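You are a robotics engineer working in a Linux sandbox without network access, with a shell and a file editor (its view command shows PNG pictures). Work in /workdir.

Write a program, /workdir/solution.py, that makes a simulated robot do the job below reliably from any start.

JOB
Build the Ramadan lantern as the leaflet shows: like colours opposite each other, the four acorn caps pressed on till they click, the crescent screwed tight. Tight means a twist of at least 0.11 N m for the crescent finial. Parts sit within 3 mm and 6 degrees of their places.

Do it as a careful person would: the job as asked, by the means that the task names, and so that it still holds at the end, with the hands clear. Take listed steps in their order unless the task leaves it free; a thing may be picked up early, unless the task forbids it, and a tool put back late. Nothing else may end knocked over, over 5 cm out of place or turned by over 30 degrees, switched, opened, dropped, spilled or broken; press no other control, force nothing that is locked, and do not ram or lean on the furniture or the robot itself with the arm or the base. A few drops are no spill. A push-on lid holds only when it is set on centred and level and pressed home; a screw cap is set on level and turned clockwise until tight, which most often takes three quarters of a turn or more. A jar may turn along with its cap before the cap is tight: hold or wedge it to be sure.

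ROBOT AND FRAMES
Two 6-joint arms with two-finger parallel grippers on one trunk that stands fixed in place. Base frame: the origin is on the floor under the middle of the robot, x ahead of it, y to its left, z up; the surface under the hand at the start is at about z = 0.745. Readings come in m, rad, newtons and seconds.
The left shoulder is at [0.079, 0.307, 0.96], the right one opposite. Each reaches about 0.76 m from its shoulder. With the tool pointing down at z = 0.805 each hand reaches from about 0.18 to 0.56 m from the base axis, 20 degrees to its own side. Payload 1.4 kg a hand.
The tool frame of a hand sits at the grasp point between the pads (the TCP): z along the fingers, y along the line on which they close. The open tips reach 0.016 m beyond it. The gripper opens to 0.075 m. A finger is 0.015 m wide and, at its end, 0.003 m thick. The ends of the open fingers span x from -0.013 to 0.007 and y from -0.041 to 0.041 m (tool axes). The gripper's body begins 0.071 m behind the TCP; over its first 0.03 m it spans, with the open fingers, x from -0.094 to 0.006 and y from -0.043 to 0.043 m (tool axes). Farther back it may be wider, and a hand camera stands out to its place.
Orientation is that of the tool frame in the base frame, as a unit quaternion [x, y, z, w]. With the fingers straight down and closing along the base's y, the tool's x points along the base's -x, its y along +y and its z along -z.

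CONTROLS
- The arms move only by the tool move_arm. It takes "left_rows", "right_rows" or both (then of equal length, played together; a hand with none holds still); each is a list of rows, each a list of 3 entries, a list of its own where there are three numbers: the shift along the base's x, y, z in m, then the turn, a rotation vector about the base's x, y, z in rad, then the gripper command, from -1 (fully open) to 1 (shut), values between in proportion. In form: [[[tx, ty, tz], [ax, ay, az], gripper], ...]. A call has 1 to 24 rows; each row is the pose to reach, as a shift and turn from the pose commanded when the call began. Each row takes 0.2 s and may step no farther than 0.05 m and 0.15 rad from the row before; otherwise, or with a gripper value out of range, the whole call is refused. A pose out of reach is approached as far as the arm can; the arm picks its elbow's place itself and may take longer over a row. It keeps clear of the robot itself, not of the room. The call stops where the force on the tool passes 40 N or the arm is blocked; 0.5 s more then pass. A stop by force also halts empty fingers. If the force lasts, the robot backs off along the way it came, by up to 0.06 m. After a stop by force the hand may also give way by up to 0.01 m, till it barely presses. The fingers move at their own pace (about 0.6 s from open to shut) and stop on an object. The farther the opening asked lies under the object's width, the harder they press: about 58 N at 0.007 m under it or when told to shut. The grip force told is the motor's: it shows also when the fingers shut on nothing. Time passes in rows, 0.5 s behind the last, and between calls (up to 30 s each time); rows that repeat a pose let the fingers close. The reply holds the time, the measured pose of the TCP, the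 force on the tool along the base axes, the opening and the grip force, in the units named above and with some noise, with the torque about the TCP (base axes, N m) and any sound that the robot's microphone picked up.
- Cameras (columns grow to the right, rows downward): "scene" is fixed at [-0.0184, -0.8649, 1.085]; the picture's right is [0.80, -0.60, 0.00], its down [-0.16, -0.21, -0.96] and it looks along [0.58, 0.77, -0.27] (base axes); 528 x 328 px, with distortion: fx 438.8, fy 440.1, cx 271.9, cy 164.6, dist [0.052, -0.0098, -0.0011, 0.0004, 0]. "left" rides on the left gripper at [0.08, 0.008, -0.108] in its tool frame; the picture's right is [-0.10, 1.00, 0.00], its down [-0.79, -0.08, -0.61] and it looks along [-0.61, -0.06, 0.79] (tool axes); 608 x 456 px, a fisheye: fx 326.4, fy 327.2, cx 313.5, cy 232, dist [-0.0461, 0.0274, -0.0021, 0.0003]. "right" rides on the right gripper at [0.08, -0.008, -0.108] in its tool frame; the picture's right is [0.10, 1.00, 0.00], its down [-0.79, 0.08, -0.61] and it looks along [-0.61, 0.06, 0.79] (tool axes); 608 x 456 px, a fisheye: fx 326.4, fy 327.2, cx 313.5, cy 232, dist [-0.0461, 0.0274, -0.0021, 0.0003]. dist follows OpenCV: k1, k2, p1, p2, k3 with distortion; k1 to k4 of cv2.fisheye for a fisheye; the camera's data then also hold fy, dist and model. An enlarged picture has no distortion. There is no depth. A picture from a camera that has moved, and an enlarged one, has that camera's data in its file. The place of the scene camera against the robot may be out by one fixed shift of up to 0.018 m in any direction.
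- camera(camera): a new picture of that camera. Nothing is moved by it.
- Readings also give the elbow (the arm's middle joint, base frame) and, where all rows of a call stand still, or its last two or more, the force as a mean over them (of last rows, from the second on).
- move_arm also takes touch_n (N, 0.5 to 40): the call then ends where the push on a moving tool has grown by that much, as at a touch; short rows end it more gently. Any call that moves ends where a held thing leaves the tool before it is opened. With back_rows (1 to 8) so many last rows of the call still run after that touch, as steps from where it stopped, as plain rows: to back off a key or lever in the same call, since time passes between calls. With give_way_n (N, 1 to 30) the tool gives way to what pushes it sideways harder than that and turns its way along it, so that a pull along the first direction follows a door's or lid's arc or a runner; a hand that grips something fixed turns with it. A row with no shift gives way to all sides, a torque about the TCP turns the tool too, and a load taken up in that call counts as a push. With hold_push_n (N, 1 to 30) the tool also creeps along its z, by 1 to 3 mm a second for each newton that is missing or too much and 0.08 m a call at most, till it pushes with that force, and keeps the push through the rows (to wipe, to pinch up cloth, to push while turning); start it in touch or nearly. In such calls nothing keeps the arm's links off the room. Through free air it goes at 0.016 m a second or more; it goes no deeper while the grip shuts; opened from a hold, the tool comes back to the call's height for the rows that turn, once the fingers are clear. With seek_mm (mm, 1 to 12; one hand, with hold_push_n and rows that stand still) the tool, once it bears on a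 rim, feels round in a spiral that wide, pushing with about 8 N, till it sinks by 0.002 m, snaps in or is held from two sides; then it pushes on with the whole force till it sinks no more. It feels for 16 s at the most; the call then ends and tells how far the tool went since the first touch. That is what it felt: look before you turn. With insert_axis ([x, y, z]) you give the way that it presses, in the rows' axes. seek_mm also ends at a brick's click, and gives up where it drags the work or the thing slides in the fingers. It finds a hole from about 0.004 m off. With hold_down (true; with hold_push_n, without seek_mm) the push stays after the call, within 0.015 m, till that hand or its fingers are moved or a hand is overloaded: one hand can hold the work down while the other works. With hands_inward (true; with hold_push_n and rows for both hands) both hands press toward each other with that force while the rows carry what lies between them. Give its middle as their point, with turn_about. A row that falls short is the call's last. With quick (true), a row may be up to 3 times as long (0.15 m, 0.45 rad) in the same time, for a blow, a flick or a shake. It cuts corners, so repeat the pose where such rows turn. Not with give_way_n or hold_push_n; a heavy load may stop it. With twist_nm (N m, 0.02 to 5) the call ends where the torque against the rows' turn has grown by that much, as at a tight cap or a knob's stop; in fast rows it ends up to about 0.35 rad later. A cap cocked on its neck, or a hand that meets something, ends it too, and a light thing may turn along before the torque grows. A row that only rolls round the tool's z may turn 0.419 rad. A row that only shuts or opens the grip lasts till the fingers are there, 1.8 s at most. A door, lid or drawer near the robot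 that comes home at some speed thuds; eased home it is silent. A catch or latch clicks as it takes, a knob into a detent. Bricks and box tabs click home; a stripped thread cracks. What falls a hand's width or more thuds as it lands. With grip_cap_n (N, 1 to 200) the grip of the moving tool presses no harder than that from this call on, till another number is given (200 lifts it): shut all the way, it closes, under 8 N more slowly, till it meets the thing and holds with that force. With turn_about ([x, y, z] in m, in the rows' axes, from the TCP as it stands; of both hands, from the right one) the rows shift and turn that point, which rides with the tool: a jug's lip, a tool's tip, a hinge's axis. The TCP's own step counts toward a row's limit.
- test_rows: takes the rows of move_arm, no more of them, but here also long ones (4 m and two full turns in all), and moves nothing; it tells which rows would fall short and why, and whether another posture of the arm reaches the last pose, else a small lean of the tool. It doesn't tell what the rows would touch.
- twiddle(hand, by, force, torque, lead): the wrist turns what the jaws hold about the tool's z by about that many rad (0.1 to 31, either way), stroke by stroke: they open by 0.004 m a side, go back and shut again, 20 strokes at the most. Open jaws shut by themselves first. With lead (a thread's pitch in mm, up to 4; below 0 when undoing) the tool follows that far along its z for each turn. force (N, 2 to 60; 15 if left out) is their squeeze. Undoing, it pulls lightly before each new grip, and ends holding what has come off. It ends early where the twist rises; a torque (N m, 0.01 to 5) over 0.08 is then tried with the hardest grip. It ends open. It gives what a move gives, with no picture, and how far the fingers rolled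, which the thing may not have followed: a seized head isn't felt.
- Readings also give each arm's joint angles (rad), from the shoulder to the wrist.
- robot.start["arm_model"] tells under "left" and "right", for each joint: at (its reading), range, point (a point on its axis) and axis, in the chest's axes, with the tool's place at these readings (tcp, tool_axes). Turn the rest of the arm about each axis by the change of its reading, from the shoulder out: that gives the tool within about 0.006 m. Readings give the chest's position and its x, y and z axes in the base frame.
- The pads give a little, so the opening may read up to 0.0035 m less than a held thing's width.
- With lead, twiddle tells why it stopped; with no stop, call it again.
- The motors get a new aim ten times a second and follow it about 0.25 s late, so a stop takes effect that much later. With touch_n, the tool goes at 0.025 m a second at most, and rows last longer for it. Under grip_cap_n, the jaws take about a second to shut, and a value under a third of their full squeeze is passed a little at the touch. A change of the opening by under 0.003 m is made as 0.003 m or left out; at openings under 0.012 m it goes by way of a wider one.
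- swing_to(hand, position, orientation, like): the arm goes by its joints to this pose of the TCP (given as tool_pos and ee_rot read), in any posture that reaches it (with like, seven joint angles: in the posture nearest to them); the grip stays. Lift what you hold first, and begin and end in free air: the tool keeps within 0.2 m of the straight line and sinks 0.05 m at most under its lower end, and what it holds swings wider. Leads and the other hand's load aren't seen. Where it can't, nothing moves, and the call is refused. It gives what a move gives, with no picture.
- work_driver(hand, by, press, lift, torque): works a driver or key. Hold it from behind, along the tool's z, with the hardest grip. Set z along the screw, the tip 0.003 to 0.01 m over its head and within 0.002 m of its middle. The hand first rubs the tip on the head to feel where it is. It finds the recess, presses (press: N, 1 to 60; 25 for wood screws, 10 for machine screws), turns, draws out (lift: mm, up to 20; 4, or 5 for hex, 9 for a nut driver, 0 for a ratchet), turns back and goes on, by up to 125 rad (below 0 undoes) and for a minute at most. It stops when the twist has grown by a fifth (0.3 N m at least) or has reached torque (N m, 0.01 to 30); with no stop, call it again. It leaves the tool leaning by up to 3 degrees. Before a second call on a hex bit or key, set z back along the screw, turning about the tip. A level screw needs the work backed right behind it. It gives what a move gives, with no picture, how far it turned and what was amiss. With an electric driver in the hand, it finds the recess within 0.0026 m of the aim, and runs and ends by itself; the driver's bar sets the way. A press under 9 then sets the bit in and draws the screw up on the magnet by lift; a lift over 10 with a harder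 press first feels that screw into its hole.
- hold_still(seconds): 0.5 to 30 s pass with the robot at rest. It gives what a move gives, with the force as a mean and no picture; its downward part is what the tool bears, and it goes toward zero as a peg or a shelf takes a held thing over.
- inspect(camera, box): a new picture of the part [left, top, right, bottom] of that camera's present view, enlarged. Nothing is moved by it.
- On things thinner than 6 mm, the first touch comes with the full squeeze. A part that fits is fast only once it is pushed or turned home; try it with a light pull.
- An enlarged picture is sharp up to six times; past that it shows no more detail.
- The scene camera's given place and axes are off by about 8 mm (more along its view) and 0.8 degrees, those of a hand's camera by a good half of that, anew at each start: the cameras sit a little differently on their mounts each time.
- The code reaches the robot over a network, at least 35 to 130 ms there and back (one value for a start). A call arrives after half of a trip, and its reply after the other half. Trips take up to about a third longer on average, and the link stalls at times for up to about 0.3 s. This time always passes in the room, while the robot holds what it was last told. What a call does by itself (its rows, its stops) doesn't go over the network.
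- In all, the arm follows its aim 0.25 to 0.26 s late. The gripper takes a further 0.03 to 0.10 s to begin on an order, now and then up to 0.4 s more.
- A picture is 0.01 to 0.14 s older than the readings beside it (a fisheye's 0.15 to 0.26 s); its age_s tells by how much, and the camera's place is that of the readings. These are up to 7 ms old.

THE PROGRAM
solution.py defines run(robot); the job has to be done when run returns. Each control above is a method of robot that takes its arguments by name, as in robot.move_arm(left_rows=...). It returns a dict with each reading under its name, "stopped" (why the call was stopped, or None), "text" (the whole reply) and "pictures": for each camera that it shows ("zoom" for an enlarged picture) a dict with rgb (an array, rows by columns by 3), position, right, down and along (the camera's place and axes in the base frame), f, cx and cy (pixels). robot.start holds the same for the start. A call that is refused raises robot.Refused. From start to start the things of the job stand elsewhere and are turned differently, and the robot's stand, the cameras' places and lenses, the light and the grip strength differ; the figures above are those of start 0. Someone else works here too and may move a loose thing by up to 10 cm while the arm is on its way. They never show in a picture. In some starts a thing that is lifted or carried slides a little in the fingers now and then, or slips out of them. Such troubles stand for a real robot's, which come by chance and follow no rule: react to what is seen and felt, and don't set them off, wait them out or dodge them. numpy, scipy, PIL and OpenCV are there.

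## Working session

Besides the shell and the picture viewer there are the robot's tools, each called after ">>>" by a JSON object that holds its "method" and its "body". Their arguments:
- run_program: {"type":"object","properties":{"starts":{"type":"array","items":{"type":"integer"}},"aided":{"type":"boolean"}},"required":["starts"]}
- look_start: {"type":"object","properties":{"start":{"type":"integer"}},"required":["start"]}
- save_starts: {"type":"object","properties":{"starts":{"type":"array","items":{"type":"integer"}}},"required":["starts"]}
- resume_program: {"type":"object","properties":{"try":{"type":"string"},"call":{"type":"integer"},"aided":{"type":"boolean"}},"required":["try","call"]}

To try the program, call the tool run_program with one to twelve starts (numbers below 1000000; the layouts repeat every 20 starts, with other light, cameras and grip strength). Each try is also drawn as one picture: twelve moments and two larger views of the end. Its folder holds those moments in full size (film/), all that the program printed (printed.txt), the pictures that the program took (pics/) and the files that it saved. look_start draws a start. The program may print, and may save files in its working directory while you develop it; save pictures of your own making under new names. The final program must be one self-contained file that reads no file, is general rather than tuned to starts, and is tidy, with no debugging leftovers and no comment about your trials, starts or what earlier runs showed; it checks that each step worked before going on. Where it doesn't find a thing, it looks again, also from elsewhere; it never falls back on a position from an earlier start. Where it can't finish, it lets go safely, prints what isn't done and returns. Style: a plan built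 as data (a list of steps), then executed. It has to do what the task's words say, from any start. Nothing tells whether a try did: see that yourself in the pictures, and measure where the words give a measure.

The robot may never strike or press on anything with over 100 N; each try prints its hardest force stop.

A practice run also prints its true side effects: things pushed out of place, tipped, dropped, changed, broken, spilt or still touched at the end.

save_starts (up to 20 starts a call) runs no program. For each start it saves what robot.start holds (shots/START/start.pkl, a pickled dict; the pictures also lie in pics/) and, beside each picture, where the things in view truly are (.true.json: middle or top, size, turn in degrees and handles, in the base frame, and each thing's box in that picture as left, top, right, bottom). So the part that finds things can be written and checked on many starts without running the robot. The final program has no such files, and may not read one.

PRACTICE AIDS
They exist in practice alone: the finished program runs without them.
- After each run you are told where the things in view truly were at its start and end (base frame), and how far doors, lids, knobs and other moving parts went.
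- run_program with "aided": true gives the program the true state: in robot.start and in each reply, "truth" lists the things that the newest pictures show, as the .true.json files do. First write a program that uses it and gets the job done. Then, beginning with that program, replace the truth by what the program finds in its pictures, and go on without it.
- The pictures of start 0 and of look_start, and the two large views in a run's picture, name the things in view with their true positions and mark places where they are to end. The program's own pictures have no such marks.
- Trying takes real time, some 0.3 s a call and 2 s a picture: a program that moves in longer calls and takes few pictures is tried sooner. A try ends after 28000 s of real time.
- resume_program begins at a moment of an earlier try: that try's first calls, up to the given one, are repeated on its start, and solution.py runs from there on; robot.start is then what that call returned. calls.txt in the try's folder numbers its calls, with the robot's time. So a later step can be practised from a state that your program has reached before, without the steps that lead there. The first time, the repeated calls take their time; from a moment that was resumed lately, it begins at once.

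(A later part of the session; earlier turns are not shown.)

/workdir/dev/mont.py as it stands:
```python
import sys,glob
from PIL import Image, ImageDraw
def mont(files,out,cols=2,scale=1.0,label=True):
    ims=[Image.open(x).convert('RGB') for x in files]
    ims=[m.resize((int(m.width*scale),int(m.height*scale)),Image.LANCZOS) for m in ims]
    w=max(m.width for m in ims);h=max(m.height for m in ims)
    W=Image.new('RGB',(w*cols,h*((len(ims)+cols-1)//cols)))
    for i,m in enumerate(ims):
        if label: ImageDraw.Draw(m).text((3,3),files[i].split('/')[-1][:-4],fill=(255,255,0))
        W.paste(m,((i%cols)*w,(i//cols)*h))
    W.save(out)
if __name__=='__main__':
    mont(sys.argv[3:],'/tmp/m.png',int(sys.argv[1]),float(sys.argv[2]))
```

```bash
cd /workdir && for r in 35 39; do echo == $r; grep -n -E "STEP 1[3-7]|SAID|> grasp acorn|examine cap|on pin|carry" runs/031_start$r/log.txt | awk '/STEP 13/{f=1} f' | cut -c1-130 | head -60; done
```

```text
== 35
348: 929.5 STEP 13 press acorn cap 1 onto its rod
349: 939.0    fit117 examine cap q0.76 n112 s1.5 [1.3, 1.0, -2.0, 1.2, -0.8, 10.2] 
350: 939.0  > grasp acorn cap right at [ 0.433 -0.339  0.756] tilt -9 head 115 cost 0.98
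359: 964.1  > carry tilt 80 head 85 room 0.40
373: 989.5    fit125 examine cap q0.84 n81 s0.6 [-0.0, 1.8, -1.9, 1.8, -0.3, -0.1] 
376: 994.3    fit128 examine cap q0.88 n77 s0.4 [0.2, 0.2, 1.3, -1.6, 0.7, 0.0] 
377: 994.3  > grasp acorn cap right at [ 0.391 -0.032  0.867] tilt 9 head -3 cost 0.67
386:1015.6  > carry tilt 10 head 10 room 0.16
400:1043.2    fit136 examine cap q0.82 n77 s0.9 [2.7, 0.7, -2.8, 1.2, -3.0, 0.1] 
402:1043.2  > on pin [1.3, -0.3, 1.2, 0.5, -1.3, -0.0]
416:1070.9 STEP 14 press acorn cap 2 onto its rod
417:1078.2    fit139 examine cap q0.81 n131 s1.3 [-1.7, 1.8, -1.2, 0.9, 0.4, -13.4] 
418:1078.2  > grasp acorn cap right at [ 0.445 -0.281  0.756] tilt -9 head 46 cost 1.26
427:1103.9  > carry tilt 80 head 86 room 0.40
441:1129.0    fit147 examine cap q0.82 n79 s0.2 [0.2, 0.8, -0.5, -0.2, 0.1, -0.0] 
443:1129.0  > on pin [-0.7, -1.2, 2.5, 0.1, 0.6, 74.6]
457:1157.5 STEP 15 press acorn cap 3 onto its rod
458:1163.2    fit150 examine cap q0.88 n133 s0.9 [1.0, 1.5, 0.4, 0.1, 0.4, 9.7] 
459:1163.2  > grasp acorn cap right at [ 0.31  -0.338  0.758] tilt 40 head -65 cost 1.50
466:1184.9  > carry tilt -50 head -65 room 0.66
480:1210.4    fit158 examine cap q0.91 n79 s0.9 [-1.1, -1.0, 0.1, 0.9, 0.2, 0.0] 
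483:1215.5    fit161 examine cap q0.96 n76 s1.1 [0.8, -0.5, -1.4, 0.0, -1.4, 0.0] 
484:1215.5  > grasp acorn cap right at [ 0.312 -0.048  0.868] tilt 1 head 45 cost 0.66
492:1236.4  > carry tilt 0 head 145 room 0.37
506:1268.0    fit169 examine cap q0.42 n62 s1.8 [-5.9, 2.6, -3.5, 5.4, 1.2, 0.0] 
508:1273.4    fit171 examine cap q0.45 n61 s3.5 [-4.3, 5.4, -0.7, 2.5, 0.2, -0.3] 
509:1273.4 SAID While trying to press acorn cap 3 onto its rod: the acorn cap is not where it was
513:1361.6    fit174 examine cap q0.37 n85 s2.6 [-3.4, 8.4, 1.0, 15.1, 8.0, -0.3] 
515:1366.9    fit176 examine cap q0.51 n70 s1.8 [-3.8, 3.0, 2.6, -3.9, -5.9, -0.3] 
516:1366.9 SAID While trying to press acorn cap 3 onto its rod: the acorn cap is not where it was
520:1450.7    fit179 examine cap q0.74 n59 s4.4 [2.6, -2.9, 4.3, -19.0, -28.2, 1.1] 
523:1458.4    fit182 examine cap q0.83 n87 s1.3 [-3.9, 1.5, 1.5, -2.0, -3.3, 0.4] 
524:1458.4  > grasp acorn cap right at [0.292 0.035 0.868] tilt 27 head -34 cost 1.10
531:1480.5  > carry tilt -10 head -50 room 0.40
544:1506.2    fit190 examine cap q0.79 n81 s1.2 [-1.8, -1.0, -0.7, -1.2, -0.3, 0.0] 
546:1506.2  > on pin [-3.3, -0.4, 4.5, -1.1, -0.7, -59.8]
559:1534.4 STEP 16 press acorn cap 4 onto its rod
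560:1538.3    fit193 examine cap q0.81 n90 s2.6 [-4.8, -17.3, -1.2, -1.8, 3.2, -179.9] 
561:1538.3  > grasp acorn cap right at [ 0.314 -0.17   0.756] tilt 0 head -16 cost 0.67
569:1554.6  > carry tilt -0 head -0 room 0.62
576:1570.6    fit196 examine cap q0.80 n131 s0.5 [-1.3, 0.2, -1.2, -0.4, -179.9, -0.6] 
577:1570.6  > grasp acorn cap right at [ 0.379 -0.22   0.757] tilt -19 head 90 cost 0.63
584:1591.0  > carry tilt 70 head 70 room 0.32
598:1616.4    fit204 examine cap q0.79 n79 s0.9 [1.1, 0.8, -3.9, -0.8, 2.0, -0.1] 
600:1616.4  > on pin [0.6, -1.3, 2.1, 1.4, 1.2, 59.9]
615:1646.9 STEP 17 set the dome into the collar
626:1678.7  > carry tilt 1 head 100 room 0.28
656:1743.6  > carry tilt 20 head 11 room 0.36
676:1786.1  > on pin [-0.7, -0.8, 4.9, -0.1, 0.1, -9.1]
== 39
352: 987.9 STEP 13 press acorn cap 1 onto its rod
353: 997.0    fit118 examine cap q0.85 n85 s1.2 [-1.0, 4.6, -1.6, -0.4, 1.4, 0.5] 
354: 997.0  > grasp acorn cap right at [ 0.448 -0.253  0.756] tilt 9 head 17 cost 0.74
365:1024.6  > carry tilt 10 head 120 room 0.53
374:1049.7    fit121 examine cap q0.82 n133 s1.6 [-1.8, -2.2, -0.4, -44.7, 76.6, -0.2] 
375:1049.7  > grasp acorn cap right at [ 0.347 -0.144  0.757] tilt -14 head -60 cost 0.55
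384:1074.6  > carry tilt 75 head 53 room 0.32
399:1106.5    fit129 examine cap q0.74 n79 s0.6 [-0.9, 0.5, -1.2, -2.9, -0.6, 0.1] 
402:1111.7    fit132 examine cap q0.76 n82 s0.3 [0.9, -0.8, -0.5, -1.0, -0.9, 0.1] 
403:1111.7  > grasp acorn cap left at [0.32  0.016 0.866] tilt 1 head -99 cost 0.65
411:1136.2  > carry tilt -26 head 67 room 0.37
426:1161.1    fit140 examine cap q0.52 n39 s2.2 [3.7, 4.0, -7.9, 1.4, -8.1, -1.7] 
428:1166.0    fit142 examine cap q0.50 n44 s2.3 [6.5, 5.0, -3.3, -4.1, -8.8, -3.8] 
430:1166.0 SAID While trying to press acorn cap 1 onto its rod: the acorn cap does not stay on its pin
432:1169.5    fit145 examine cap q0.53 n36 s1.9 [-0.4, -4.5, -6.7, -8.4, -0.5, -3.4] 
434:1174.8    fit147 examine cap q0.54 n27 s3.6 [6.5, -10.0, -6.8, -1.2, -14.4, 6.6] 
435:1174.8 SAID While trying to press acorn cap 1 onto its rod: the acorn cap is not where it was
438:1257.6    fit149 examine cap q0.81 n133 s2.2 [-0.9, 0.7, -1.4, -0.9, 1.8, 5.7] 
439:1257.6  > grasp acorn cap left at [0.346 0.213 0.751] tilt 19 head -35 cost 1.26
447:1278.9  > carry tilt 19 head -120 room 0.22
455:1300.6    fit152 examine cap q0.83 n133 s0.4 [1.5, -0.7, -1.1, -43.6, -79.1, -0.2] 
456:1300.6  > grasp acorn cap left at [0.38  0.22  0.752] tilt -9 head 61 cost 0.90
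463:1322.3  > carry tilt 80 head -82 room 0.29
477:1346.9    fit160 examine cap q0.78 n79 s0.9 [2.8, -1.6, 1.0, -4.5, -1.3, -0.3] 
479:1346.9  > on pin [-0.1, 0.1, 1.9, -0.9, -0.6, -74.9]
495:1379.9 STEP 14 press acorn cap 2 onto its rod
496:1389.3    fit163 examine cap q0.83 n133 s1.1 [-17.2, 3.1, -0.7, 1.0, -0.8, -169.1] 
497:1389.3  > grasp acorn cap right at [ 0.455 -0.294  0.757] tilt -9 head -7 cost 0.70
508:1420.6  > carry tilt 83 head 69 room 0.35
523:1453.3    fit171 examine cap q0.77 n77 s0.4 [0.9, 1.3, -0.7, 0.9, -1.4, -0.1] 
525:1453.3  > on pin [2.1, -1.3, 1.5, 0.2, -0.5, 73.9]
542:1492.3 STEP 15 press acorn cap 3 onto its rod
543:1497.3    fit174 examine cap q0.88 n93 s1.7 [-4.4, -2.2, -1.2, 1.4, 0.5, -12.4] 
544:1497.3  > grasp acorn cap right at [ 0.336 -0.265  0.756] tilt 9 head -30 cost 0.57
552:1519.4  > carry tilt 10 head 120 room 0.52
560:1541.3    fit177 examine cap q0.82 n121 s0.8 [-0.5, -1.2, -0.5, -46.4, 77.0, 0.1] 
561:1541.3  > grasp acorn cap right at [ 0.349 -0.14   0.757] tilt -19 head -59 cost 0.62
570:1567.1  > carry tilt 70 head 54 room 0.38
585:1598.9    fit185 examine cap q0.88 n73 s0.5 [-0.2, -1.0, 0.2, 0.1, -0.1, 0.0] 
588:1603.9    fit188 examine cap q0.84 n77 s0.4 [-0.9, 1.5, 0.1, 0.3, 0.2, -0.0] 
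589:1603.9  > grasp acorn cap left at [0.318 0.017 0.868] tilt 0 head -144 cost 0.61
597:1628.4  > carry tilt 0 head -52 room 0.39
611:1653.5    fit196 examine cap q0.80 n80 s0.6 [0.7, -0.6, -2.3, -1.9, -1.2, 0.0] 
613:1653.5  > on pin [0.3, 1.2, 2.2, -0.3, -0.4, -44.4]
626:1678.6 STEP 16 press acorn cap 4 onto its rod
627:1684.8    fit199 examine cap q0.84 n129 s0.7 [2.0, 0.1, -0.9, -0.1, -0.9, 2.4] 
628:1684.8  > grasp acorn cap right at [ 0.435 -0.227  0.757] tilt 11 head 4 cost 0.58
638:1708.1  > carry tilt 9 head -59 room 0.73
645:1724.8    fit202 examine cap q0.78 n131 s0.4 [-0.0, 0.3, 0.3, 46.1, -78.6, 0.8] 
646:1724.8  > grasp acorn cap right at [ 0.377 -0.219  0.757] tilt -19 head -59 cost 0.60
657:1755.0  > carry tilt 70 head 68 room 0.43
673:1789.8    fit210 examine cap q0.85 n75 s0.9 [-0.2, -0.5, -3.6, 3.0, 2.0, -0.1] 
675:1789.8  > on pin [0.1, -0.8, 1.2, 0.4, 0.7, 74.6]
688:1816.9 STEP 17 set the dome into the collar
701:1855.5  > carry tilt 20 head 84 room 0.34
731:1917.8  > carry tilt 90 head 83 room 0.31
753:1965.3  > on pin [0.3, -1.0, 4.6, -0.3, -0.2, -6.5]
```

```bash
cd /workdir && sed -n 484,506p runs/031_start35/log.txt | cut -c1-135; sed -n 403,426p runs/031_start39/log.txt | cut -c1-135; rm -f /tmp/m.png; python3 dev/mont.py 4 0.5 runs/031_start31/fits/{126,127,128,132,141,142}.jpg runs/031_start35/fits/{163,164}.jpg runs/031_start39/fits/{133,134,135,137}.jpg
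```

```text
1215.5  > grasp acorn cap right at [ 0.312 -0.048  0.868] tilt 1 head 45 cost 0.66
1219.1    fit162 grasp cap q0.80 n63 s1.9 [0.8, 0.8, -0.0, -1.8, 1.9, -0.4] 0.80 0.83
1222.7      settle      n13 off [1.9, -1.0, 1.4, 0.1, -0.3, -0.6] z 151.2 F [-4.7, -4.5, -1.7] w 28.4  
1225.3      settle      n10 off [1.2, 0.1, -0.5, 0.1, -0.3, -0.1] z 149.3 F [-0.3, -1.6, -0.3] w 28.4  
1228.2      reach_down  n12 off [0.1, -0.4, -1.2, -0.0, -0.1, -0.4] z 132.6 F [1.4, 0.6, 0.8] w 28.4  
1229.4      set_gap     n2  off [0.1, -0.7, -0.8, -0.0, -0.1, -0.4] z 133.0 F [0.5, 1.2, 0.4] w 13.7  
1231.8      withdraw    n9  off [0.3, 1.2, 1.4, 0.6, -0.4, -0.2] z 179.2 F [-0.9, -0.6, -0.8] w 13.7  
1231.8    fit163 check_hold cap q0.54 n44 s1.4 [0.4, 0.2, -0.1, -0.4, 0.2, -0.0] 0.54 0.66 0.56 0.44 0.35
1236.4  > carry tilt 0 head 145 room 0.37
1236.4    fit164 check_hold cap q0.52 n46 s0.8 [-0.1, 0.1, 0.2, -0.2, -0.2, 0.0] 0.52 0.63 0.68 0.49 0.24
1236.4    fit165 sight_lantern lantern q0.76 n636 s1.7 [-0.3, 1.0, 0.1, -0.1, 0.2, 0.2] 0.76 0.76
1241.2      settle      n12 off [0.5, -0.7, -0.7, 0.3, 0.2, -0.4] z 142.8 F [1.5, 2.1, 0.6] w 13.7  W 0.29
1241.2    fit166 check_hold cap q0.75 n39 s3.0 [-4.9, 0.7, 6.9, -0.6, -22.5, 0.2] FAR 0.52 0.66 0.75 0.46 0.42
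1241.2    fit167 sight_lantern lantern q0.76 n651 s1.5 [-0.2, -0.2, 0.3, -0.0, 0.2, -0.0] 0.76 0.77
1246.9      settle      n16 off [0.8, -1.3, -0.3, 0.3, 0.2, -0.3] z 150.2 F [1.0, 0.1, 0.1] w 13.7  W 0.29
1249.4      settle      n10 off [-0.0, -1.0, 0.1, 0.0, 0.1, -0.0] z 150.6 F [0.3, -3.3, -2.3] w 13.7  W 0.02
1252.0      settle      n10 off [0.0, -0.2, 0.3, 0.3, 0.0, -0.2] z 150.7 F [0.2, 0.2, -0.4] w 13.7  W 0.17
1254.6      feel_down   n10 off [-3.2, -0.2, -3.6, 0.0, 0.7, -0.2] z 139.3 F [1.0, 2.7, 0.2] w 13.7  
1256.2      release     n5  off [1.1, -1.3, -1.2, 0.1, 0.1, -0.5] z 138.1 F [-1.3, -4.6, -0.5] w 13.7  
1257.1      set_gap     n1  off [0.4, -0.2, -1.1, 0.2, 0.0, -0.4] z 138.3 F [0.4, 0.9, 0.5] w 27.4  
1258.9      withdraw    n6  off [-0.8, 1.9, -0.4, 0.6, 0.2, -0.1] z 163.2 F [-0.2, -1.9, 0.2] w 27.4  
1268.0    fit168 <genexpr> cap q0.36 n83 s2.7 [-5.4, -0.2, -0.5, 1.0, 0.3, -0.1] 0.36 0.42
1268.0    fit169 examine cap q0.42 n62 s1.8 [-5.9, 2.6, -3.5, 5.4, 1.2, 0.0] 
1111.7  > grasp acorn cap left at [0.32  0.016 0.866] tilt 1 head -99 cost 0.65
1116.1    fit133 grasp cap q0.70 n61 s1.7 [-0.1, 0.8, 0.8, 0.0, -1.5, 0.9] 0.70 0.76
1119.7      settle      n13 off [2.3, 1.2, 0.3, 0.2, -0.1, 0.2] z 148.9 F [1.2, 0.0, -0.1] w 28.2  
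1122.2      settle      n10 off [0.8, 0.6, -0.4, 0.0, 0.2, 0.1] z 148.2 F [-3.3, 3.3, -0.9] w 28.2  
1125.2      reach_down  n12 off [0.8, -1.4, 0.3, -0.1, -0.2, -0.1] z 132.9 F [-1.5, 2.2, -0.6] w 28.2  
1126.4      set_gap     n2  off [-0.0, 0.2, 0.6, 0.1, 0.2, -0.0] z 133.2 F [1.2, -0.1, 1.8] w 13.2  
1128.8      withdraw    n9  off [-0.4, 0.6, -0.3, 0.3, 0.0, 0.1] z 176.3 F [-0.9, 1.7, -2.1] w 13.2  
1128.8    fit134 check_hold cap q0.75 n36 s3.6 [-4.4, -1.3, 8.6, -0.3, -25.5, -1.1] FAR 0.53 0.61 0.75 0.52 0.28
1136.2  > carry tilt -26 head 67 room 0.37
1136.2    fit135 check_hold cap q0.71 n37 s0.2 [-0.0, 0.1, 0.0, -0.0, -0.0, -0.0] 0.71 0.73 0.76 0.78 0.72
1136.2    fit136 sight_lantern lantern q0.68 n635 s1.8 [0.4, -0.1, 0.1, 0.3, 0.1, -0.2] 0.68 0.69
1141.0      settle      n12 off [0.6, -1.2, 1.8, 0.2, -0.5, -0.3] z 154.2 F [1.4, 0.4, -0.3] w 13.2  W 0.27
1141.0    fit137 check_hold cap q0.92 n20 s0.8 [-7.8, -0.4, 14.4, 0.6, -0.6, 0.2] FAR 0.67 0.79 0.82 0.92 0.00
1141.0    fit138 sight_lantern lantern q0.69 n666 s2.1 [-0.5, -0.6, 0.2, 0.3, 0.1, -0.1] 0.69 0.70
1145.9      settle      n12 off [0.8, 0.9, -0.5, 0.1, -0.1, 0.2] z 168.4 F [4.8, -1.2, 0.2] w 13.2  W 0.23
1148.5      settle      n10 off [0.8, 0.6, -1.5, 0.2, -0.0, 0.2] z 167.4 F [0.3, 0.7, -0.6] w 13.2  W 0.44
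1151.1      settle      n10 off [-0.5, -0.4, -0.7, 0.1, 0.1, -0.1] z 168.2 F [1.5, -0.5, 0.0] w 13.2  W 0.31
1153.7      feel_down   n10 off [-2.4, 1.6, -5.5, 1.0, 0.6, -0.4] z 155.9 F [-6.8, 1.1, -2.3] w 13.2  
1155.5      release     n6  off [0.7, 0.1, -0.2, 0.0, -0.2, 0.2] z 155.7 F [-0.5, -0.7, -0.9] w 13.2  
1156.5   ! move_arm None {'heard': 'thud'}
1156.5      set_gap     n1  off [0.9, 0.4, -0.2, 0.0, -0.3, 0.2] z 155.7 F [-1.3, -0.3, -0.5] w 28.4  
1158.1      withdraw    n5  off [1.0, 0.5, -1.2, 0.2, -0.2, 0.4] z 171.4 F [0.6, -0.9, -0.5] w 28.4  
1161.1    fit139 <genexpr> cap q0.38 n45 s3.4 [-4.4, -4.0, -3.7, -0.5, 0.2, 0.0] 0.38 0.52
1161.1    fit140 examine cap q0.52 n39 s2.2 [3.7, 4.0, -7.9, 1.4, -8.1, -1.7] 
```

View /tmp/m.png

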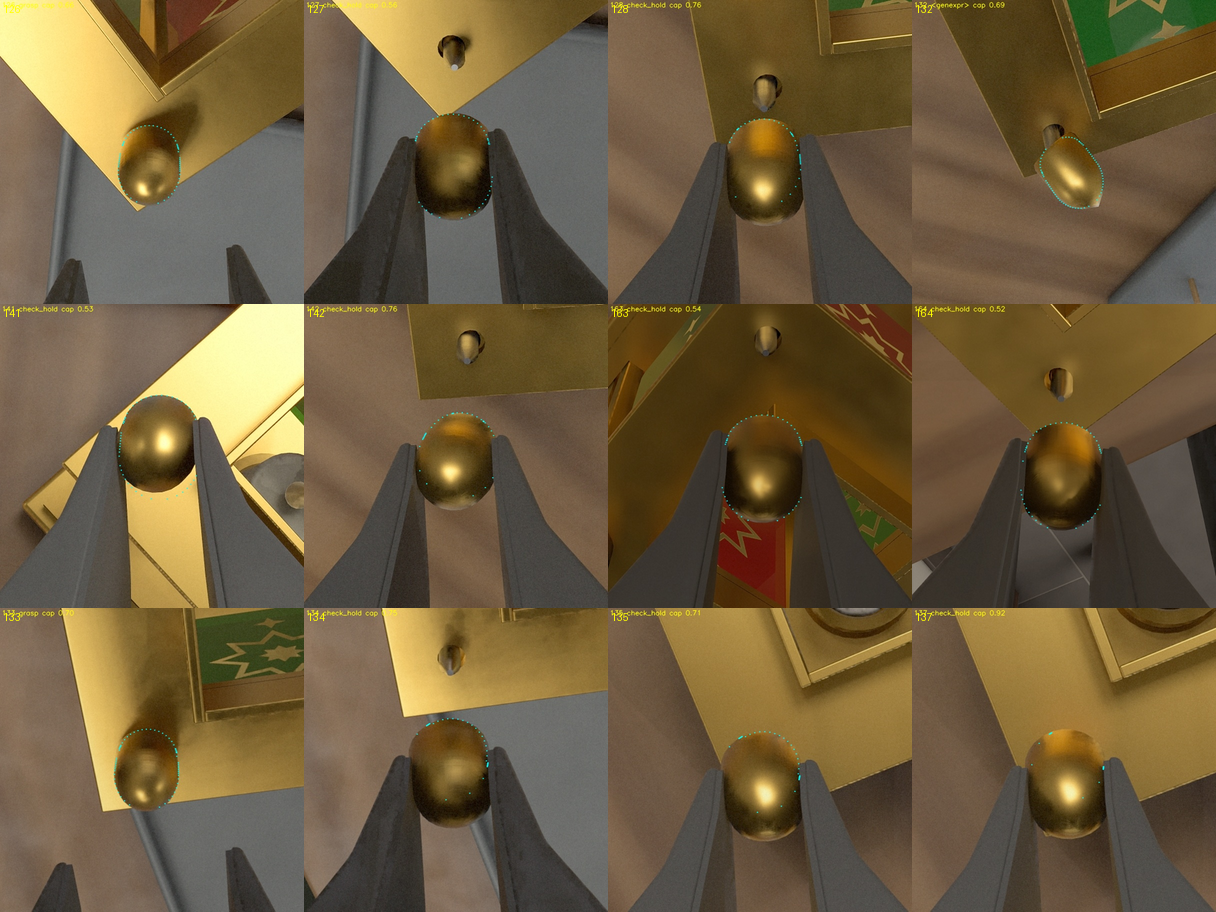

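```bash
cd /workdir && sed -n 30,209p src/30_vision.py
```

```text
        return np.dstack([logs.mean(2), 1.5 * (logs[..., 0] - logs[..., 1]), 1.5 * (logs[..., 1] - logs[..., 2])])

    def measure_wood(self):
        woodlike = (np.abs(self.features - USUAL_WOOD) < (0.8, 0.22, 0.27)).all(2)
        if woodlike.sum() > 10000:
            self.wood = np.median(self.features[woodlike], axis=0)
        return self.wood

    @cached_property
    def materials(self):
        """Labels each pixel by its colour, which is judged against that of the table's wood."""
        light, red, yellow = np.moveaxis(self.features - self.wood, 2, 0)
        hue, warmth = red - yellow, red + yellow
        tests = {RED: hue > 0.24, GREEN: (hue < -0.25) & (red < -0.45), BRASS: (hue < -0.25) & (yellow > -0.1),
                 UNSEEN: (light < -0.75) | (warmth > 0.35), PALE: (red < -0.17) & (light + 0.8 * warmth > -0.22),
                 GREY: warmth < -0.45}
        return np.select(list(tests.values()), list(tests), WOOD).astype(np.uint8)

    def project(self, points):
        """Pixels of world points; far outside the picture for points that are not in front of the lens."""
        local = apply(inverse(self.camera), points)
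        across, depth = local[..., :2], local[..., 2]
        if self.shot.get("model") == "fisheye":
            radius = np.linalg.norm(across, axis=-1) + 1e-12
            angle = np.arctan2(radius, depth).clip(max=1.5)
            scale = angle * np.polyval([*self.shot["dist"][3::-1], 1], angle ** 2) / radius
        else:
            scale = 1 / np.maximum(depth, 1e-4)
        focal = self.shot["f"], self.shot.get("fy", self.shot["f"])
        return across * scale[..., None] * focal + (self.shot["cx"], self.shot["cy"])

    def contains(self, pixels, margin=3):
        return ((pixels > margin) & (pixels < np.array(self.rgb.shape[1::-1]) - 1 - margin)).all(-1)

    def edges(self, shape, pose, others=()):
        """The shape's visible edge points: in the world, in pixels, their outward normals there, and outline flags."""
        eye = self.camera[:3, 3]
        rows = shape.edges(apply(inverse(pose), eye))
        points = apply(pose, rows[:, :3])
        pixels = self.project(points)
        seen = self.contains(pixels)
        for other, place in [(self.gripper, self.tool), *others]:
            local = inverse(place)
            seen[seen] = ~other.hides(apply(local, points[seen]), apply(local, eye))
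        rows, points, pixels = rows[seen], points[seen], pixels[seen]
        along, outward = [self.project(points + 1e-4 * rows[:, i:i + 3] @ pose[:3, :3].T) - pixels for i in (3, 6)]
        normals = unit(along[:, ::-1] * [1, -1])
        normals *= np.where((normals * outward).sum(1) < 0, -1, 1)[:, None]
        return points, pixels, normals, rows[:, 9] > 0

    def slopes(self, points, normals, pivot):
        """How far each edge point moves along its normal (pixels) as the thing is nudged about the pivot."""
        pixels = self.project(points)
        by_shift = np.stack([((self.project(points + 1e-5 * axis) - pixels) * normals).sum(1) for axis in np.eye(3)], 1) / 1e-5
        return np.c_[by_shift, np.cross(points - pivot, by_shift)]

    def contrasts(self, pixels, normals, reach):
        """The steps of the features along each normal, from -reach to reach pixels."""
        line = pixels[:, None] + np.arange(-reach - 1, reach + 2)[:, None] * normals[:, None]
        total = 0
        for aside in range(-2, 3):
            grid = (line + aside * normals[:, None, ::-1] * [1, -1]).astype(np.float32)
            total = total + cv2.remap(self.features, grid, None, cv2.INTER_LINEAR, borderMode=cv2.BORDER_REPLICATE)
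        return (total[:, 2:] - total[:, :-2]) / 10

    def plausible(self, pixels, normals, reach, outline, colour):
        """How well the colours on either side suit an edge of the thing, from -reach to reach pixels."""
        line = (pixels[:, None] + np.arange(-reach - 4, reach + 5)[:, None] * normals[:, None]).astype(np.float32)
        share = ndimage.uniform_filter1d(cv2.remap((self.materials == colour).astype(np.float32), line, None, cv2.INTER_LINEAR), 5)
        inside, outside = share[:, :-8], share[:, 8:]
        return np.where(outline[:, None], (0.35 + 0.65 * inside) * (1 - 0.35 * outside), 0.35 + 0.325 * (inside + outside))

    def tinted(self, shape, pose, others, colour):
        """The share of the shape's visible edges that have the colour beside them."""
        columns, rows = self.edges(shape, pose, others)[1].astype(int).T
        return ndimage.maximum_filter(self.materials == colour, 7)[rows, columns].sum() / max(1, len(rows))


@dataclass
class Fit:
    """A shape's pose as fitted to a picture; quality is about the share of its edges that were found."""
    pose: np.ndarray
    quality: float = 0.0
    covariance: np.ndarray = field(default_factory=lambda: np.eye(6))
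    count: int = 0
    surprise: float = 0.0

    def merit(self):
        return self.quality - 0.002 * self.surprise ** 2


def spread(across, up, tip, yaw):
    """The square root of a pose's covariance, from millimetres and degrees."""
    return np.diag([across * MM, across * MM, up * MM, tip * DEG, tip * DEG, yaw * DEG])


def spread_about(frame, pose, millimetres, degrees):
    """The same for a pose that may be off by shifts along, and turns about, the axes of another frame."""
    axes, lever = frame[:3, :3], pose[:3, 3] - frame[:3, 3]
    root = np.block([[axes, np.cross(axes.T, lever).T], [np.zeros((3, 3)), axes]])
    return root * np.r_[np.array(millimetres) * MM, np.array(degrees) * DEG]


def edge_peaks(contrasts):
    """Places and weights of the candidate edges along each search line."""
    strength = np.linalg.norm(contrasts, axis=2)
    before, middle, after = strength[:, :-2], strength[:, 1:-1], strength[:, 2:]
    peak = np.where((middle > before) & (middle >= after), middle, 0)
    reach = peak.shape[1] // 2
    places = np.arange(-reach, reach + 1) + (peak > 0) * 0.5 * (before - after) / np.minimum(before - 2 * middle + after, -1e-9)
    return places, peak ** 2 / (peak ** 2 + 0.03 ** 2) * peak / (peak.max(1, keepdims=True) + 1e-9)


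def edge_shares(slopes):
    """How much each edge point counts: the more, the fewer others tell the same about the pose."""
    slopes = slopes * np.repeat([MM, DEG], 3)
    leverage = (slopes @ np.linalg.inv(slopes.T @ slopes + np.eye(6)) * slopes).sum(1)
    shares = (leverage / leverage.sum() + 1 / len(slopes)).clip(max=0.08)
    return shares / shares.sum()


def search_edges(weights, shares, slopes, offset, scale, random):
    """The change of pose, in units of its spread, that lays most of the edges on edges of the picture."""
    reach = weights.shape[1] // 2
    guesses = np.vstack([np.zeros(6), random.normal(size=(3000, 6)) * scale])
    blur = max(1.5, scale * np.sqrt((slopes ** 2).sum(1).mean()) / 4)
    keep = np.searchsorted(np.cumsum(shares), (np.arange(300) + 0.5) / 300)
    weights, slopes = weights[keep], slopes[keep]
    while True:
        table = ndimage.gaussian_filter1d(ndimage.maximum_filter1d(weights, int(blur) | 1, axis=1), blur / 2, axis=1)
        table -= table.mean(1, keepdims=True)
        table[:, [0, -1]] = 0
        columns = (np.rint(guesses @ slopes.T) + reach).clip(0, 2 * reach).astype(int)
        scores = table[np.arange(len(table)), columns].mean(1) - 0.002 * ((guesses + offset) ** 2).sum(1)
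        best = guesses[np.argsort(-scores)[:60]]
        if blur <= 1.5:
            return best[0]
        blur = max(1.5, 0.7 * blur)
        root = np.linalg.cholesky(np.linalg.inv(1.5 * slopes.T @ slopes / len(slopes) / blur ** 2 + np.eye(6) / (0.4 * scale) ** 2))
        guesses = np.vstack([best, np.repeat(best, 25, 0) + random.normal(size=(1500, 6)) @ root.T])


def fit_once(picture, shape, pose, guess, root, others, colour, scales, random):
    """Searches from one starting pose, over so many spreads in each round."""
    for scale in scales:
        points, pixels, normals, outline = picture.edges(shape, pose, others)
        if len(points) < 12:
            return Fit(guess, covariance=root @ root.T)
        raw = picture.slopes(points, normals, pose[:3, 3])
        slopes, shares = raw @ root, edge_shares(raw)
        offset = np.linalg.solve(root, difference(pose, guess))
        reach = int(np.clip(3 * scale * np.sqrt((slopes ** 2).sum(1).mean()), 6, 90))
        places, weights = edge_peaks(picture.contrasts(pixels, normals, reach + 1))
        change = np.zeros(6)
        if scale:
            suited = 1 if colour is None else picture.plausible(pixels, normals, reach, outline, colour)
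            change = search_edges(weights * suited, shares, slopes, offset, scale, random)
        for width in (3, 2.5, 2, 2, 1.5, 1.5) if scale else (2, 1.5, 1.5, 1.2, 1.2):
            misses = places - (slopes @ change)[:, None]
            votes = weights * np.exp(-0.5 * (misses / width) ** 2)
            support = votes.sum(1)
            trust = support / (support + 0.15) * shares * min(0.25 * len(points), 12 * len(points) ** 0.25)
            miss = (votes * misses).sum(1) / (support + 1e-9)
            normal = (slopes.T * trust) @ slopes + np.eye(6)
            change = change + np.linalg.solve(normal, slopes.T @ (trust * miss) - change - offset)
        pose = nudged(pose, root @ change)
    return Fit(pose, support @ shares, root @ np.linalg.inv(normal) @ root.T, len(points), np.linalg.norm(change + offset))


def fit_shape(picture, shape, guess, root, others=(), colour=None, tries=3):
    """Fits the shape's edges to the picture; root is the square root of the guess's covariance."""
    random = np.random.default_rng(0)
    starts = [guess] + [nudged(guess, root @ random.normal(size=6) * 0.7) for _ in range(tries - 1)]
    best = max((fit_once(picture, shape, start, guess, root, others, colour, (1, 0.25, 0, 0), random) for start in starts),
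               key=Fit.merit)
    again = [fit_once(picture, shape, best.pose, guess, root, others, None, (scale, 0, 0), random) for scale in (0.5, 0.2)]
    best = max([best] + again, key=Fit.merit)
    if colour not in (None, PALE):   # white takes on the tint of what is near
        best.quality *= min(1, picture.tinted(shape, best.pose, others, colour) / 0.2)
    return best
```

```bash
cd /workdir && grep -h -c "check_hold" runs/031_start*/log.txt | tr '\n' ' '; echo; grep -E "(check_hold|watch_hold).*FAR" runs/031_start*/log.txt | sed 's/runs\/031_start//; s/\/log.txt//; s/  */ /g' | cut -c1-140; echo; grep -h "check_hold cap" runs/031_start*/log.txt | awk '{gsub("n","",$6); b=int($6/20)*20; n[b]++; q=substr($5,2); s[b]+=q; if(q<0.6)l[b]++} END{for(b in n) print b,n[b],s[b]/n[b],l[b]}' | sort -n; ls /tmp/*.py | tr '\n' ' '
```

```text
58 61 50 67 57 60 61 57 59 57 64 60 
23: 431.9 fit028 check_hold pillar q0.78 n351 s0.6 [-1.2, 0.1, -1.0, -0.3, -0.1, -0.5] FAR 0.68 0.78 0.78 0.67 0.55
23:1026.7 fit135 check_hold cap q0.69 n53 s2.2 [-2.6, 1.0, 4.3, -0.1, -2.4, 0.2] FAR 0.50 0.60 0.69 0.37 0.33
23:1445.5 fit191 check_hold dome q0.59 n265 s2.5 [0.8, 0.1, 5.9, -0.2, -1.3, 0.3] FAR 0.37 0.57 0.59 0.59 0.43
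25: 945.7 fit127 check_hold cap q0.58 n51 s2.7 [-5.1, -0.7, 4.0, -1.6, -6.5, -0.1] FAR 0.38 0.58 0.58 0.41 0.40
25: 948.1 fit128 check_hold cap q0.71 n36 s2.7 [-7.1, 0.1, 11.3, -0.2, -20.3, 0.3] FAR 0.49 0.61 0.57 0.71 0.36
25: 953.6 fit130 check_hold cap q0.81 n14 s1.0 [-8.7, -0.3, 15.4, 0.8, -1.8, 0.4] FAR 0.54 0.68 0.64 0.81 0.00
25:1218.8 fit145 check_hold cap q0.71 n39 s1.1 [0.1, -0.5, -0.4, 0.1, -6.2, 0.0] FAR 0.47 0.71 0.47 0.41 0.43
25:1569.8 fit185 check_hold cap q0.67 n68 s1.3 [1.9, 0.1, -2.5, -0.4, 0.3, 0.7] FAR 0.53 0.67 0.67 0.48 0.45
25:1708.2 fit204 check_hold crescent q0.60 n164 s7.1 [0.9, 0.8, 2.2, 9.4, -3.1, 2.3] FAR 0.36 0.60 0.44 0.28 0.19
30:1061.8 fit134 check_hold cap q0.66 n37 s3.4 [-1.4, -0.9, 3.2, 0.4, -23.5, -0.8] FAR 0.51 0.61 0.66 0.55 0.22
30:1074.1 fit137 check_hold cap q0.86 n16 s1.1 [-9.4, 0.1, 15.4, -0.1, -7.0, -0.0] FAR 0.64 0.64 0.75 0.86 0.00
31: 208.2 fit005 check_hold holder q0.75 n157 s2.5 [-1.9, -0.3, -1.0, 0.4, 0.0, -0.1] FAR 0.42 0.75 0.75 0.51 0.47
31: 937.7 fit128 check_hold cap q0.76 n42 s2.4 [-4.1, -0.7, 6.4, 1.1, -16.3, -0.0] FAR 0.57 0.62 0.76 0.73 0.45
31: 990.5 fit142 check_hold cap q0.76 n40 s2.8 [-2.5, -0.0, 3.3, -0.4, -19.9, 0.0] FAR 0.57 0.72 0.76 0.65 0.43
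31:1166.7 fit156 check_hold cap q0.77 n100 s2.5 [1.0, 0.3, -4.5, 0.0, 18.4, -1.0] FAR 0.43 0.77 0.77 0.65 0.28
31:1300.9 fit178 check_hold cap q0.73 n98 s2.4 [-1.6, 1.4, -0.0, 0.1, -2.0, -1.7] FAR 0.47 0.73 0.72 0.49 0.11
31:1337.5 fit181 check_hold cap q0.79 n105 s4.4 [-1.0, 0.5, -1.7, -0.0, -0.2, 0.1] FAR 0.32 0.78 0.79 0.79 0.50
33: 422.2 fit041 check_hold pillar q0.78 n351 s0.9 [-2.5, -0.1, -0.8, 0.1, -0.3, -0.4] FAR 0.54 0.78 0.65 0.54 0.52
33: 878.8 fit121 check_hold cap q0.72 n106 s1.1 [1.6, 0.4, -3.0, -0.0, 0.1, 0.2] FAR 0.62 0.72 0.72 0.55 0.18
34: 842.7 fit112 check_hold plate q0.76 n247 s4.3 [0.8, 0.1, 6.8, -0.2, -0.3, -0.1] FAR 0.35 0.76 0.76 0.76 0.76
34:1143.0 fit153 check_hold cap q0.74 n108 s2.8 [0.3, 0.5, -5.1, -0.2, 0.4, -0.4] FAR 0.32 0.74 0.74 0.29 0.09
35:1241.2 fit166 check_hold cap q0.75 n39 s3.0 [-4.9, 0.7, 6.9, -0.6, -22.5, 0.2] FAR 0.52 0.66 0.75 0.46 0.42
35:1480.5 fit185 check_hold cap q0.71 n51 s2.4 [-0.3, -0.2, 1.3, 3.2, 7.3, 0.0] FAR 0.52 0.71 0.61 0.71 0.37
35:1738.6 fit218 check_hold crescent q0.79 n148 s0.7 [-1.3, 0.2, -2.0, -0.1, 0.5, -0.1] FAR 0.40 0.79 0.64 0.24 0.18
36:1387.8 fit169 check_hold cap q0.82 n114 s3.0 [4.2, 0.3, 2.1, -0.6, -7.9, 1.0] FAR 0.23 0.82 0.82 0.39 0.23
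37:1642.2 fit185 check_hold cap q0.77 n85 s0.8 [-2.1, 0.2, -0.6, 0.2, 0.1, 0.3] FAR 0.29 0.77 0.31 0.16 0.00
38:1024.2 fit131 check_hold cap q0.69 n35 s3.5 [-4.1, 1.2, 5.1, -0.5, -23.4, 0.0] FAR 0.46 0.61 0.69 0.34 0.18
38:1037.7 fit134 check_hold cap q0.86 n19 s0.7 [-7.7, 0.1, 13.1, 0.1, -4.5, 0.1] FAR 0.66 0.68 0.76 0.86 0.00
38:1120.7 fit142 check_hold cap q0.70 n38 s1.2 [-1.2, 0.5, -0.5, -0.5, -6.5, -0.6] FAR 0.48 0.70 0.38 0.27 0.16
39:1128.8 fit134 check_hold cap q0.75 n36 s3.6 [-4.4, -1.3, 8.6, -0.3, -25.5, -1.1] FAR 0.53 0.61 0.75 0.52 0.28
39:1141.0 fit137 check_hold cap q0.92 n20 s0.8 [-7.8, -0.4, 14.4, 0.6, -0.6, 0.2] FAR 0.67 0.79 0.82 0.92 0.00
39:1414.6 fit165 check_hold cap q0.74 n98 s2.3 [0.2, -0.4, -0.9, -0.1, 3.1, 0.4] FAR 0.57 0.66 0.74 0.73 0.45
39:1628.4 fit191 check_hold cap q0.70 n39 s1.3 [1.6, 0.3, -2.7, -1.3, 0.9, 0.0] FAR 0.51 0.70 0.67 0.43 0.38
40: 690.4 fit087 watch_hold pane q0.69 n200 s2.6 [8.2, -3.0, 13.1, 1.4, -0.4, -1.4] FAR 0.52 0.69 0.69 0.69 0.69
40: 941.1 fit127 check_hold cap q0.68 n47 s2.0 [-0.2, -0.2, -1.2, 2.8, -2.6, -0.4] FAR 0.49 0.68 0.60 0.24 0.24

0 3 0.843333 
20 29 0.707241 
40 56 0.625 19
60 6 0.726667 
80 18 0.736111 
100 130 0.747 1
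/tmp/30_old.py /tmp/a.py /tmp/a1.py /tmp/a2.py /tmp/a3.py /tmp/a4.py /tmp/a5.py /tmp/a6.py /tmp/a7.py /tmp/a8.py /tmp/a9.py /tmp/b.py /tmp/b1.py /tmp/b2.py /tmp/b3.py /tmp/b4.py /tmp/c.py /tmp/c1.py /tmp/c2.py /tmp/c3.py /tmp/c4.py /tmp/c5.py /tmp/c6.py /tmp/d.py /tmp/d1.py /tmp/d2.py /tmp/e.py /tmp/e1.py /tmp/e2.py /tmp/e3.py /tmp/e4.py /tmp/e5.py /tmp/e6.py /tmp/h0.py /tmp/h1.py /tmp/p1.py /tmp/p2.py /tmp/s1.py /tmp/s2.py /tmp/summ.py /tmp/t1.py /tmp/t2.py /tmp/t3.py /tmp/t4.py /tmp/t5.py /tmp/t6.py /tmp/t7.py /tmp/t8.py /tmp/t9.py /tmp/v1.py 
```

```bash
cd /workdir && grep -B3 "SAID.*lantern is not" runs/031_start*/log.txt | sed 's/runs\/031_start//; s/\/log.txt//; s/  */ /g' | cut -c1-140; grep -h "sight_lantern" runs/031_start*/log.txt | awk '{q=substr($5,2); b=int(q*20)/20; n[b]++} END{for(b in n) print b,n[b]}' | sort -n | tr '\n' ';'; echo; grep -E "sight_lantern.*FAR" runs/031_start*/log.txt | sed 's/runs\/031_start//; s/\/log.txt//; s/  */ /g' | cut -c1-140 | head -30
```

```text
23- 185.0 withdraw n14 off [-0.5, -0.4, -1.2, 0.1, -0.2, -0.1] z 155.7 F [0.3, -1.6, 0.1] w 23.7 
23- 187.1 fit002 examine base q0.26 n600 s1.5 [-3.6, -5.9, 0.3, 0.1, -0.2, 34.1] 
23- 194.5 fit003 examine base q0.25 n592 s1.5 [-2.6, 0.7, 0.1, 0.5, -0.1, 23.9] 
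23: 194.5 SAID While trying to draw the base within reach: the lantern is not where it was
--
30- 174.8 withdraw n16 off [0.4, 0.2, 0.2, 0.3, -0.1, 0.1] z 156.9 F [0.9, 0.5, 1.0] w 24.1 
30- 176.7 fit002 examine base q0.23 n589 s2.4 [-11.4, -5.7, 0.1, 0.0, 0.3, 11.0] 
30- 181.4 fit003 examine base q0.22 n621 s1.9 [-5.3, 0.3, 0.1, 0.5, 0.1, 14.6] 
30: 181.4 SAID While trying to draw the base within reach: the lantern is not where it was
--
31-1930.8 withdraw n9 off [-0.1, 1.0, -1.5, 0.5, -0.0, 0.2] z 263.0 F [2.3, -1.3, 1.7] w 18.0 
31-1930.8 > clasp crescent right tilt 70 head 70 cost 0.66 yaw 114 z 183.8
31-1938.7 fit242 sight_lantern lantern q0.33 n86 s2.4 [1.4, 1.8, 0.5, -0.1, 0.1, -0.0] 0.33 0.43
31:1938.7 SAID While trying to screw the crescent onto the dome: the lantern is not where it was
--
31-2159.8 withdraw n9 off [-0.9, 2.6, -1.3, 0.4, 0.2, 0.1] z 262.0 F [0.6, -0.6, -1.0] w 18.0 
31-2159.8 > clasp crescent right tilt 70 head 77 cost 0.79 yaw 121 z 182.5
31-2167.9 fit251 sight_lantern lantern q0.39 n97 s1.2 [1.2, -0.7, -0.2, 0.0, 0.0, 0.0] 0.39 0.47
31:2167.9 SAID While trying to screw the crescent onto the dome: the lantern is not where it was
--
31-2880.1 withdraw n9 off [-0.9, 1.0, -3.2, 0.4, 0.3, -0.1] z 257.2 F [-2.5, 0.7, -2.6] w 18.0 
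31-2880.1 > clasp crescent right tilt 70 head 74 cost 0.70 yaw 117 z 179.6
31-2888.1 fit274 sight_lantern lantern q0.43 n78 s1.0 [1.1, -0.1, -0.0, -0.0, 0.0, -0.0] 0.43 0.49
31:2888.1 SAID While trying to screw the crescent onto the dome: the lantern is not where it was
--
37-2188.3 withdraw n9 off [2.6, 0.3, -0.2, 0.4, -0.1, 0.2] z 263.9 F [1.4, -1.5, 1.7] w 18.1 
37-2188.3 > clasp crescent right tilt 50 head 72 cost 0.62 yaw 103 z 183.3
37-2196.0 fit226 sight_lantern lantern q0.42 n267 s2.7 [-2.5, 0.6, -0.4, -0.1, -0.1, -0.7] 0.42 0.45
37:2196.0 SAID While trying to screw the crescent onto the dome: the lantern is not where it was
--
39- 186.3 > drag left [0.446 0.158] -172 -> [0.342 0.052] 179
39- 186.3 > clasp base left tilt 0 head -127 cost 0.79 yaw 90 z 0.0
39- 188.4 fit002 sight_lantern base q0.19 n391 s1.1 [1.0, 0.5, -0.0, 0.1, 0.1, 0.1] 0.19 0.21
39: 188.4 SAID While trying to draw the base within reach: the lantern is not where it was
0.15 1;0.3 1;0.35 1;0.4 2;0.45 1;0.5 21;0.55 134;0.6 266;0.65 390;0.7 234;0.75 78;0.8 7;
23: 724.5 fit081 sight_lantern lantern q0.74 n1616 s1.3 [-3.4, -2.7, -0.0, -0.1, 0.2, 0.1] FAR 0.49 0.74
23: 787.2 fit093 sight_lantern lantern q0.70 n1574 s1.2 [-4.6, -1.4, 0.2, 0.1, 0.1, 0.0] FAR 0.43 0.70
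23:1188.2 fit156 sight_lantern lantern q0.69 n479 s4.7 [-1.4, -1.1, 3.0, 0.1, -0.3, 0.1] FAR 0.47 0.69
25: 563.9 fit062 sight_lantern lantern q0.73 n1662 s1.5 [-2.5, 4.0, -0.5, 0.1, 0.2, 0.5] FAR 0.38 0.73
25: 567.2 fit064 sight_lantern lantern q0.69 n1416 s1.3 [2.5, -4.1, -0.5, -0.1, 0.1, -0.5] FAR 0.39 0.69
25: 626.8 fit074 sight_lantern lantern q0.68 n1501 s1.0 [-3.1, 3.4, -0.1, -0.0, 0.1, 0.6] FAR 0.38 0.68
25:2287.4 fit228 sight_lantern lantern q0.62 n598 s1.9 [-1.6, 4.0, 0.2, -0.3, 0.2, 0.6] FAR 0.39 0.62
25:2394.0 fit231 sight_lantern lantern q0.63 n508 s1.2 [4.4, -2.6, 0.1, -0.0, -0.1, -0.2] FAR 0.45 0.63
25:2429.7 fit232 sight_lantern lantern q0.57 n411 s2.1 [-5.3, 1.8, -0.1, -0.2, 0.3, 0.5] FAR 0.47 0.57
30: 652.7 fit067 sight_lantern lantern q0.67 n1502 s4.0 [3.4, 4.8, 2.4, 0.3, 0.2, -0.5] FAR 0.46 0.67
30: 656.6 fit069 sight_lantern lantern q0.65 n1487 s2.5 [-3.6, -4.9, -1.3, -0.1, 0.2, 0.5] FAR 0.33 0.65
30: 718.6 fit079 sight_lantern lantern q0.71 n1512 s2.6 [2.5, 5.0, 1.4, 0.1, 0.2, 0.2] FAR 0.38 0.71
30: 722.6 fit081 sight_lantern lantern q0.66 n1476 s2.4 [-2.6, -5.0, -1.0, -0.1, 0.3, -0.2] FAR 0.35 0.66
30:1009.5 fit125 sight_lantern lantern q0.64 n895 s2.7 [2.2, 0.5, 1.0, -0.4, 0.2, -0.4] FAR 0.57 0.64
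30:1323.6 fit166 sight_lantern lantern q0.66 n758 s3.3 [1.4, 3.3, 2.3, -0.0, 0.0, -0.3] FAR 0.48 0.66
31: 612.0 fit076 sight_lantern lantern q0.70 n1393 s2.0 [-0.7, -3.2, -0.8, 0.0, 0.3, -0.1] FAR 0.47 0.70
31:1467.7 fit197 sight_lantern lantern q0.69 n558 s3.4 [-0.5, -0.6, 2.3, -0.2, -0.0, -0.9] FAR 0.41 0.69
31:1869.3 fit237 sight_lantern lantern q0.65 n609 s3.2 [-0.0, 0.7, 2.2, -0.0, -0.2, 0.1] FAR 0.44 0.65
31:2096.0 fit249 sight_lantern lantern q0.55 n139 s1.7 [1.5, 3.4, 0.6, -0.1, -0.1, -2.3] FAR 0.45 0.55
31:2743.3 fit270 sight_lantern lantern q0.64 n381 s2.5 [3.2, 4.7, 1.4, 0.2, 0.1, 0.2] FAR 0.40 0.64
31:2775.7 fit271 sight_lantern lantern q0.60 n498 s1.5 [-2.6, -5.0, 0.5, 0.1, 0.1, -0.2] FAR 0.40 0.60
31:2977.2 fit279 sight_lantern lantern q0.57 n64 s2.2 [-1.0, 7.0, 0.8, -0.0, 0.2, 0.0] FAR 0.41 0.57
31:3010.2 fit280 sight_lantern lantern q0.68 n711 s1.4 [0.4, -6.1, -0.0, 0.1, 0.1, -0.1] FAR 0.39 0.68
35:2304.7 fit240 sight_lantern lantern q0.57 n587 s2.2 [4.2, -3.7, 0.9, -0.2, 0.1, -0.2] FAR 0.49 0.57
35:2341.6 fit241 sight_lantern lantern q0.62 n479 s1.8 [-4.0, 3.3, -0.2, -0.3, 0.1, -0.1] FAR 0.37 0.62
36: 658.6 fit065 sight_lantern lantern q0.75 n1578 s3.7 [1.8, 5.5, 2.3, 0.2, 0.1, -0.1] FAR 0.37 0.75
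36: 662.4 fit067 sight_lantern lantern q0.71 n1338 s1.6 [-1.7, -5.4, 0.4, -0.1, 0.1, 0.0] FAR 0.37 0.71
36:1031.2 fit124 sight_lantern lantern q0.70 n866 s3.5 [1.8, -0.0, 2.4, -0.1, -0.0, -0.3] FAR 0.55 0.70
36:1036.5 fit126 sight_lantern lantern q0.67 n848 s2.5 [-0.9, 0.6, 1.6, -0.1, 0.1, 0.0] FAR 0.58 0.67
36:1393.1 fit171 sight_lantern lantern q0.69 n827 s3.8 [1.3, 0.9, 2.6, -0.0, -0.1, -0.5] FAR 0.51 0.69
```

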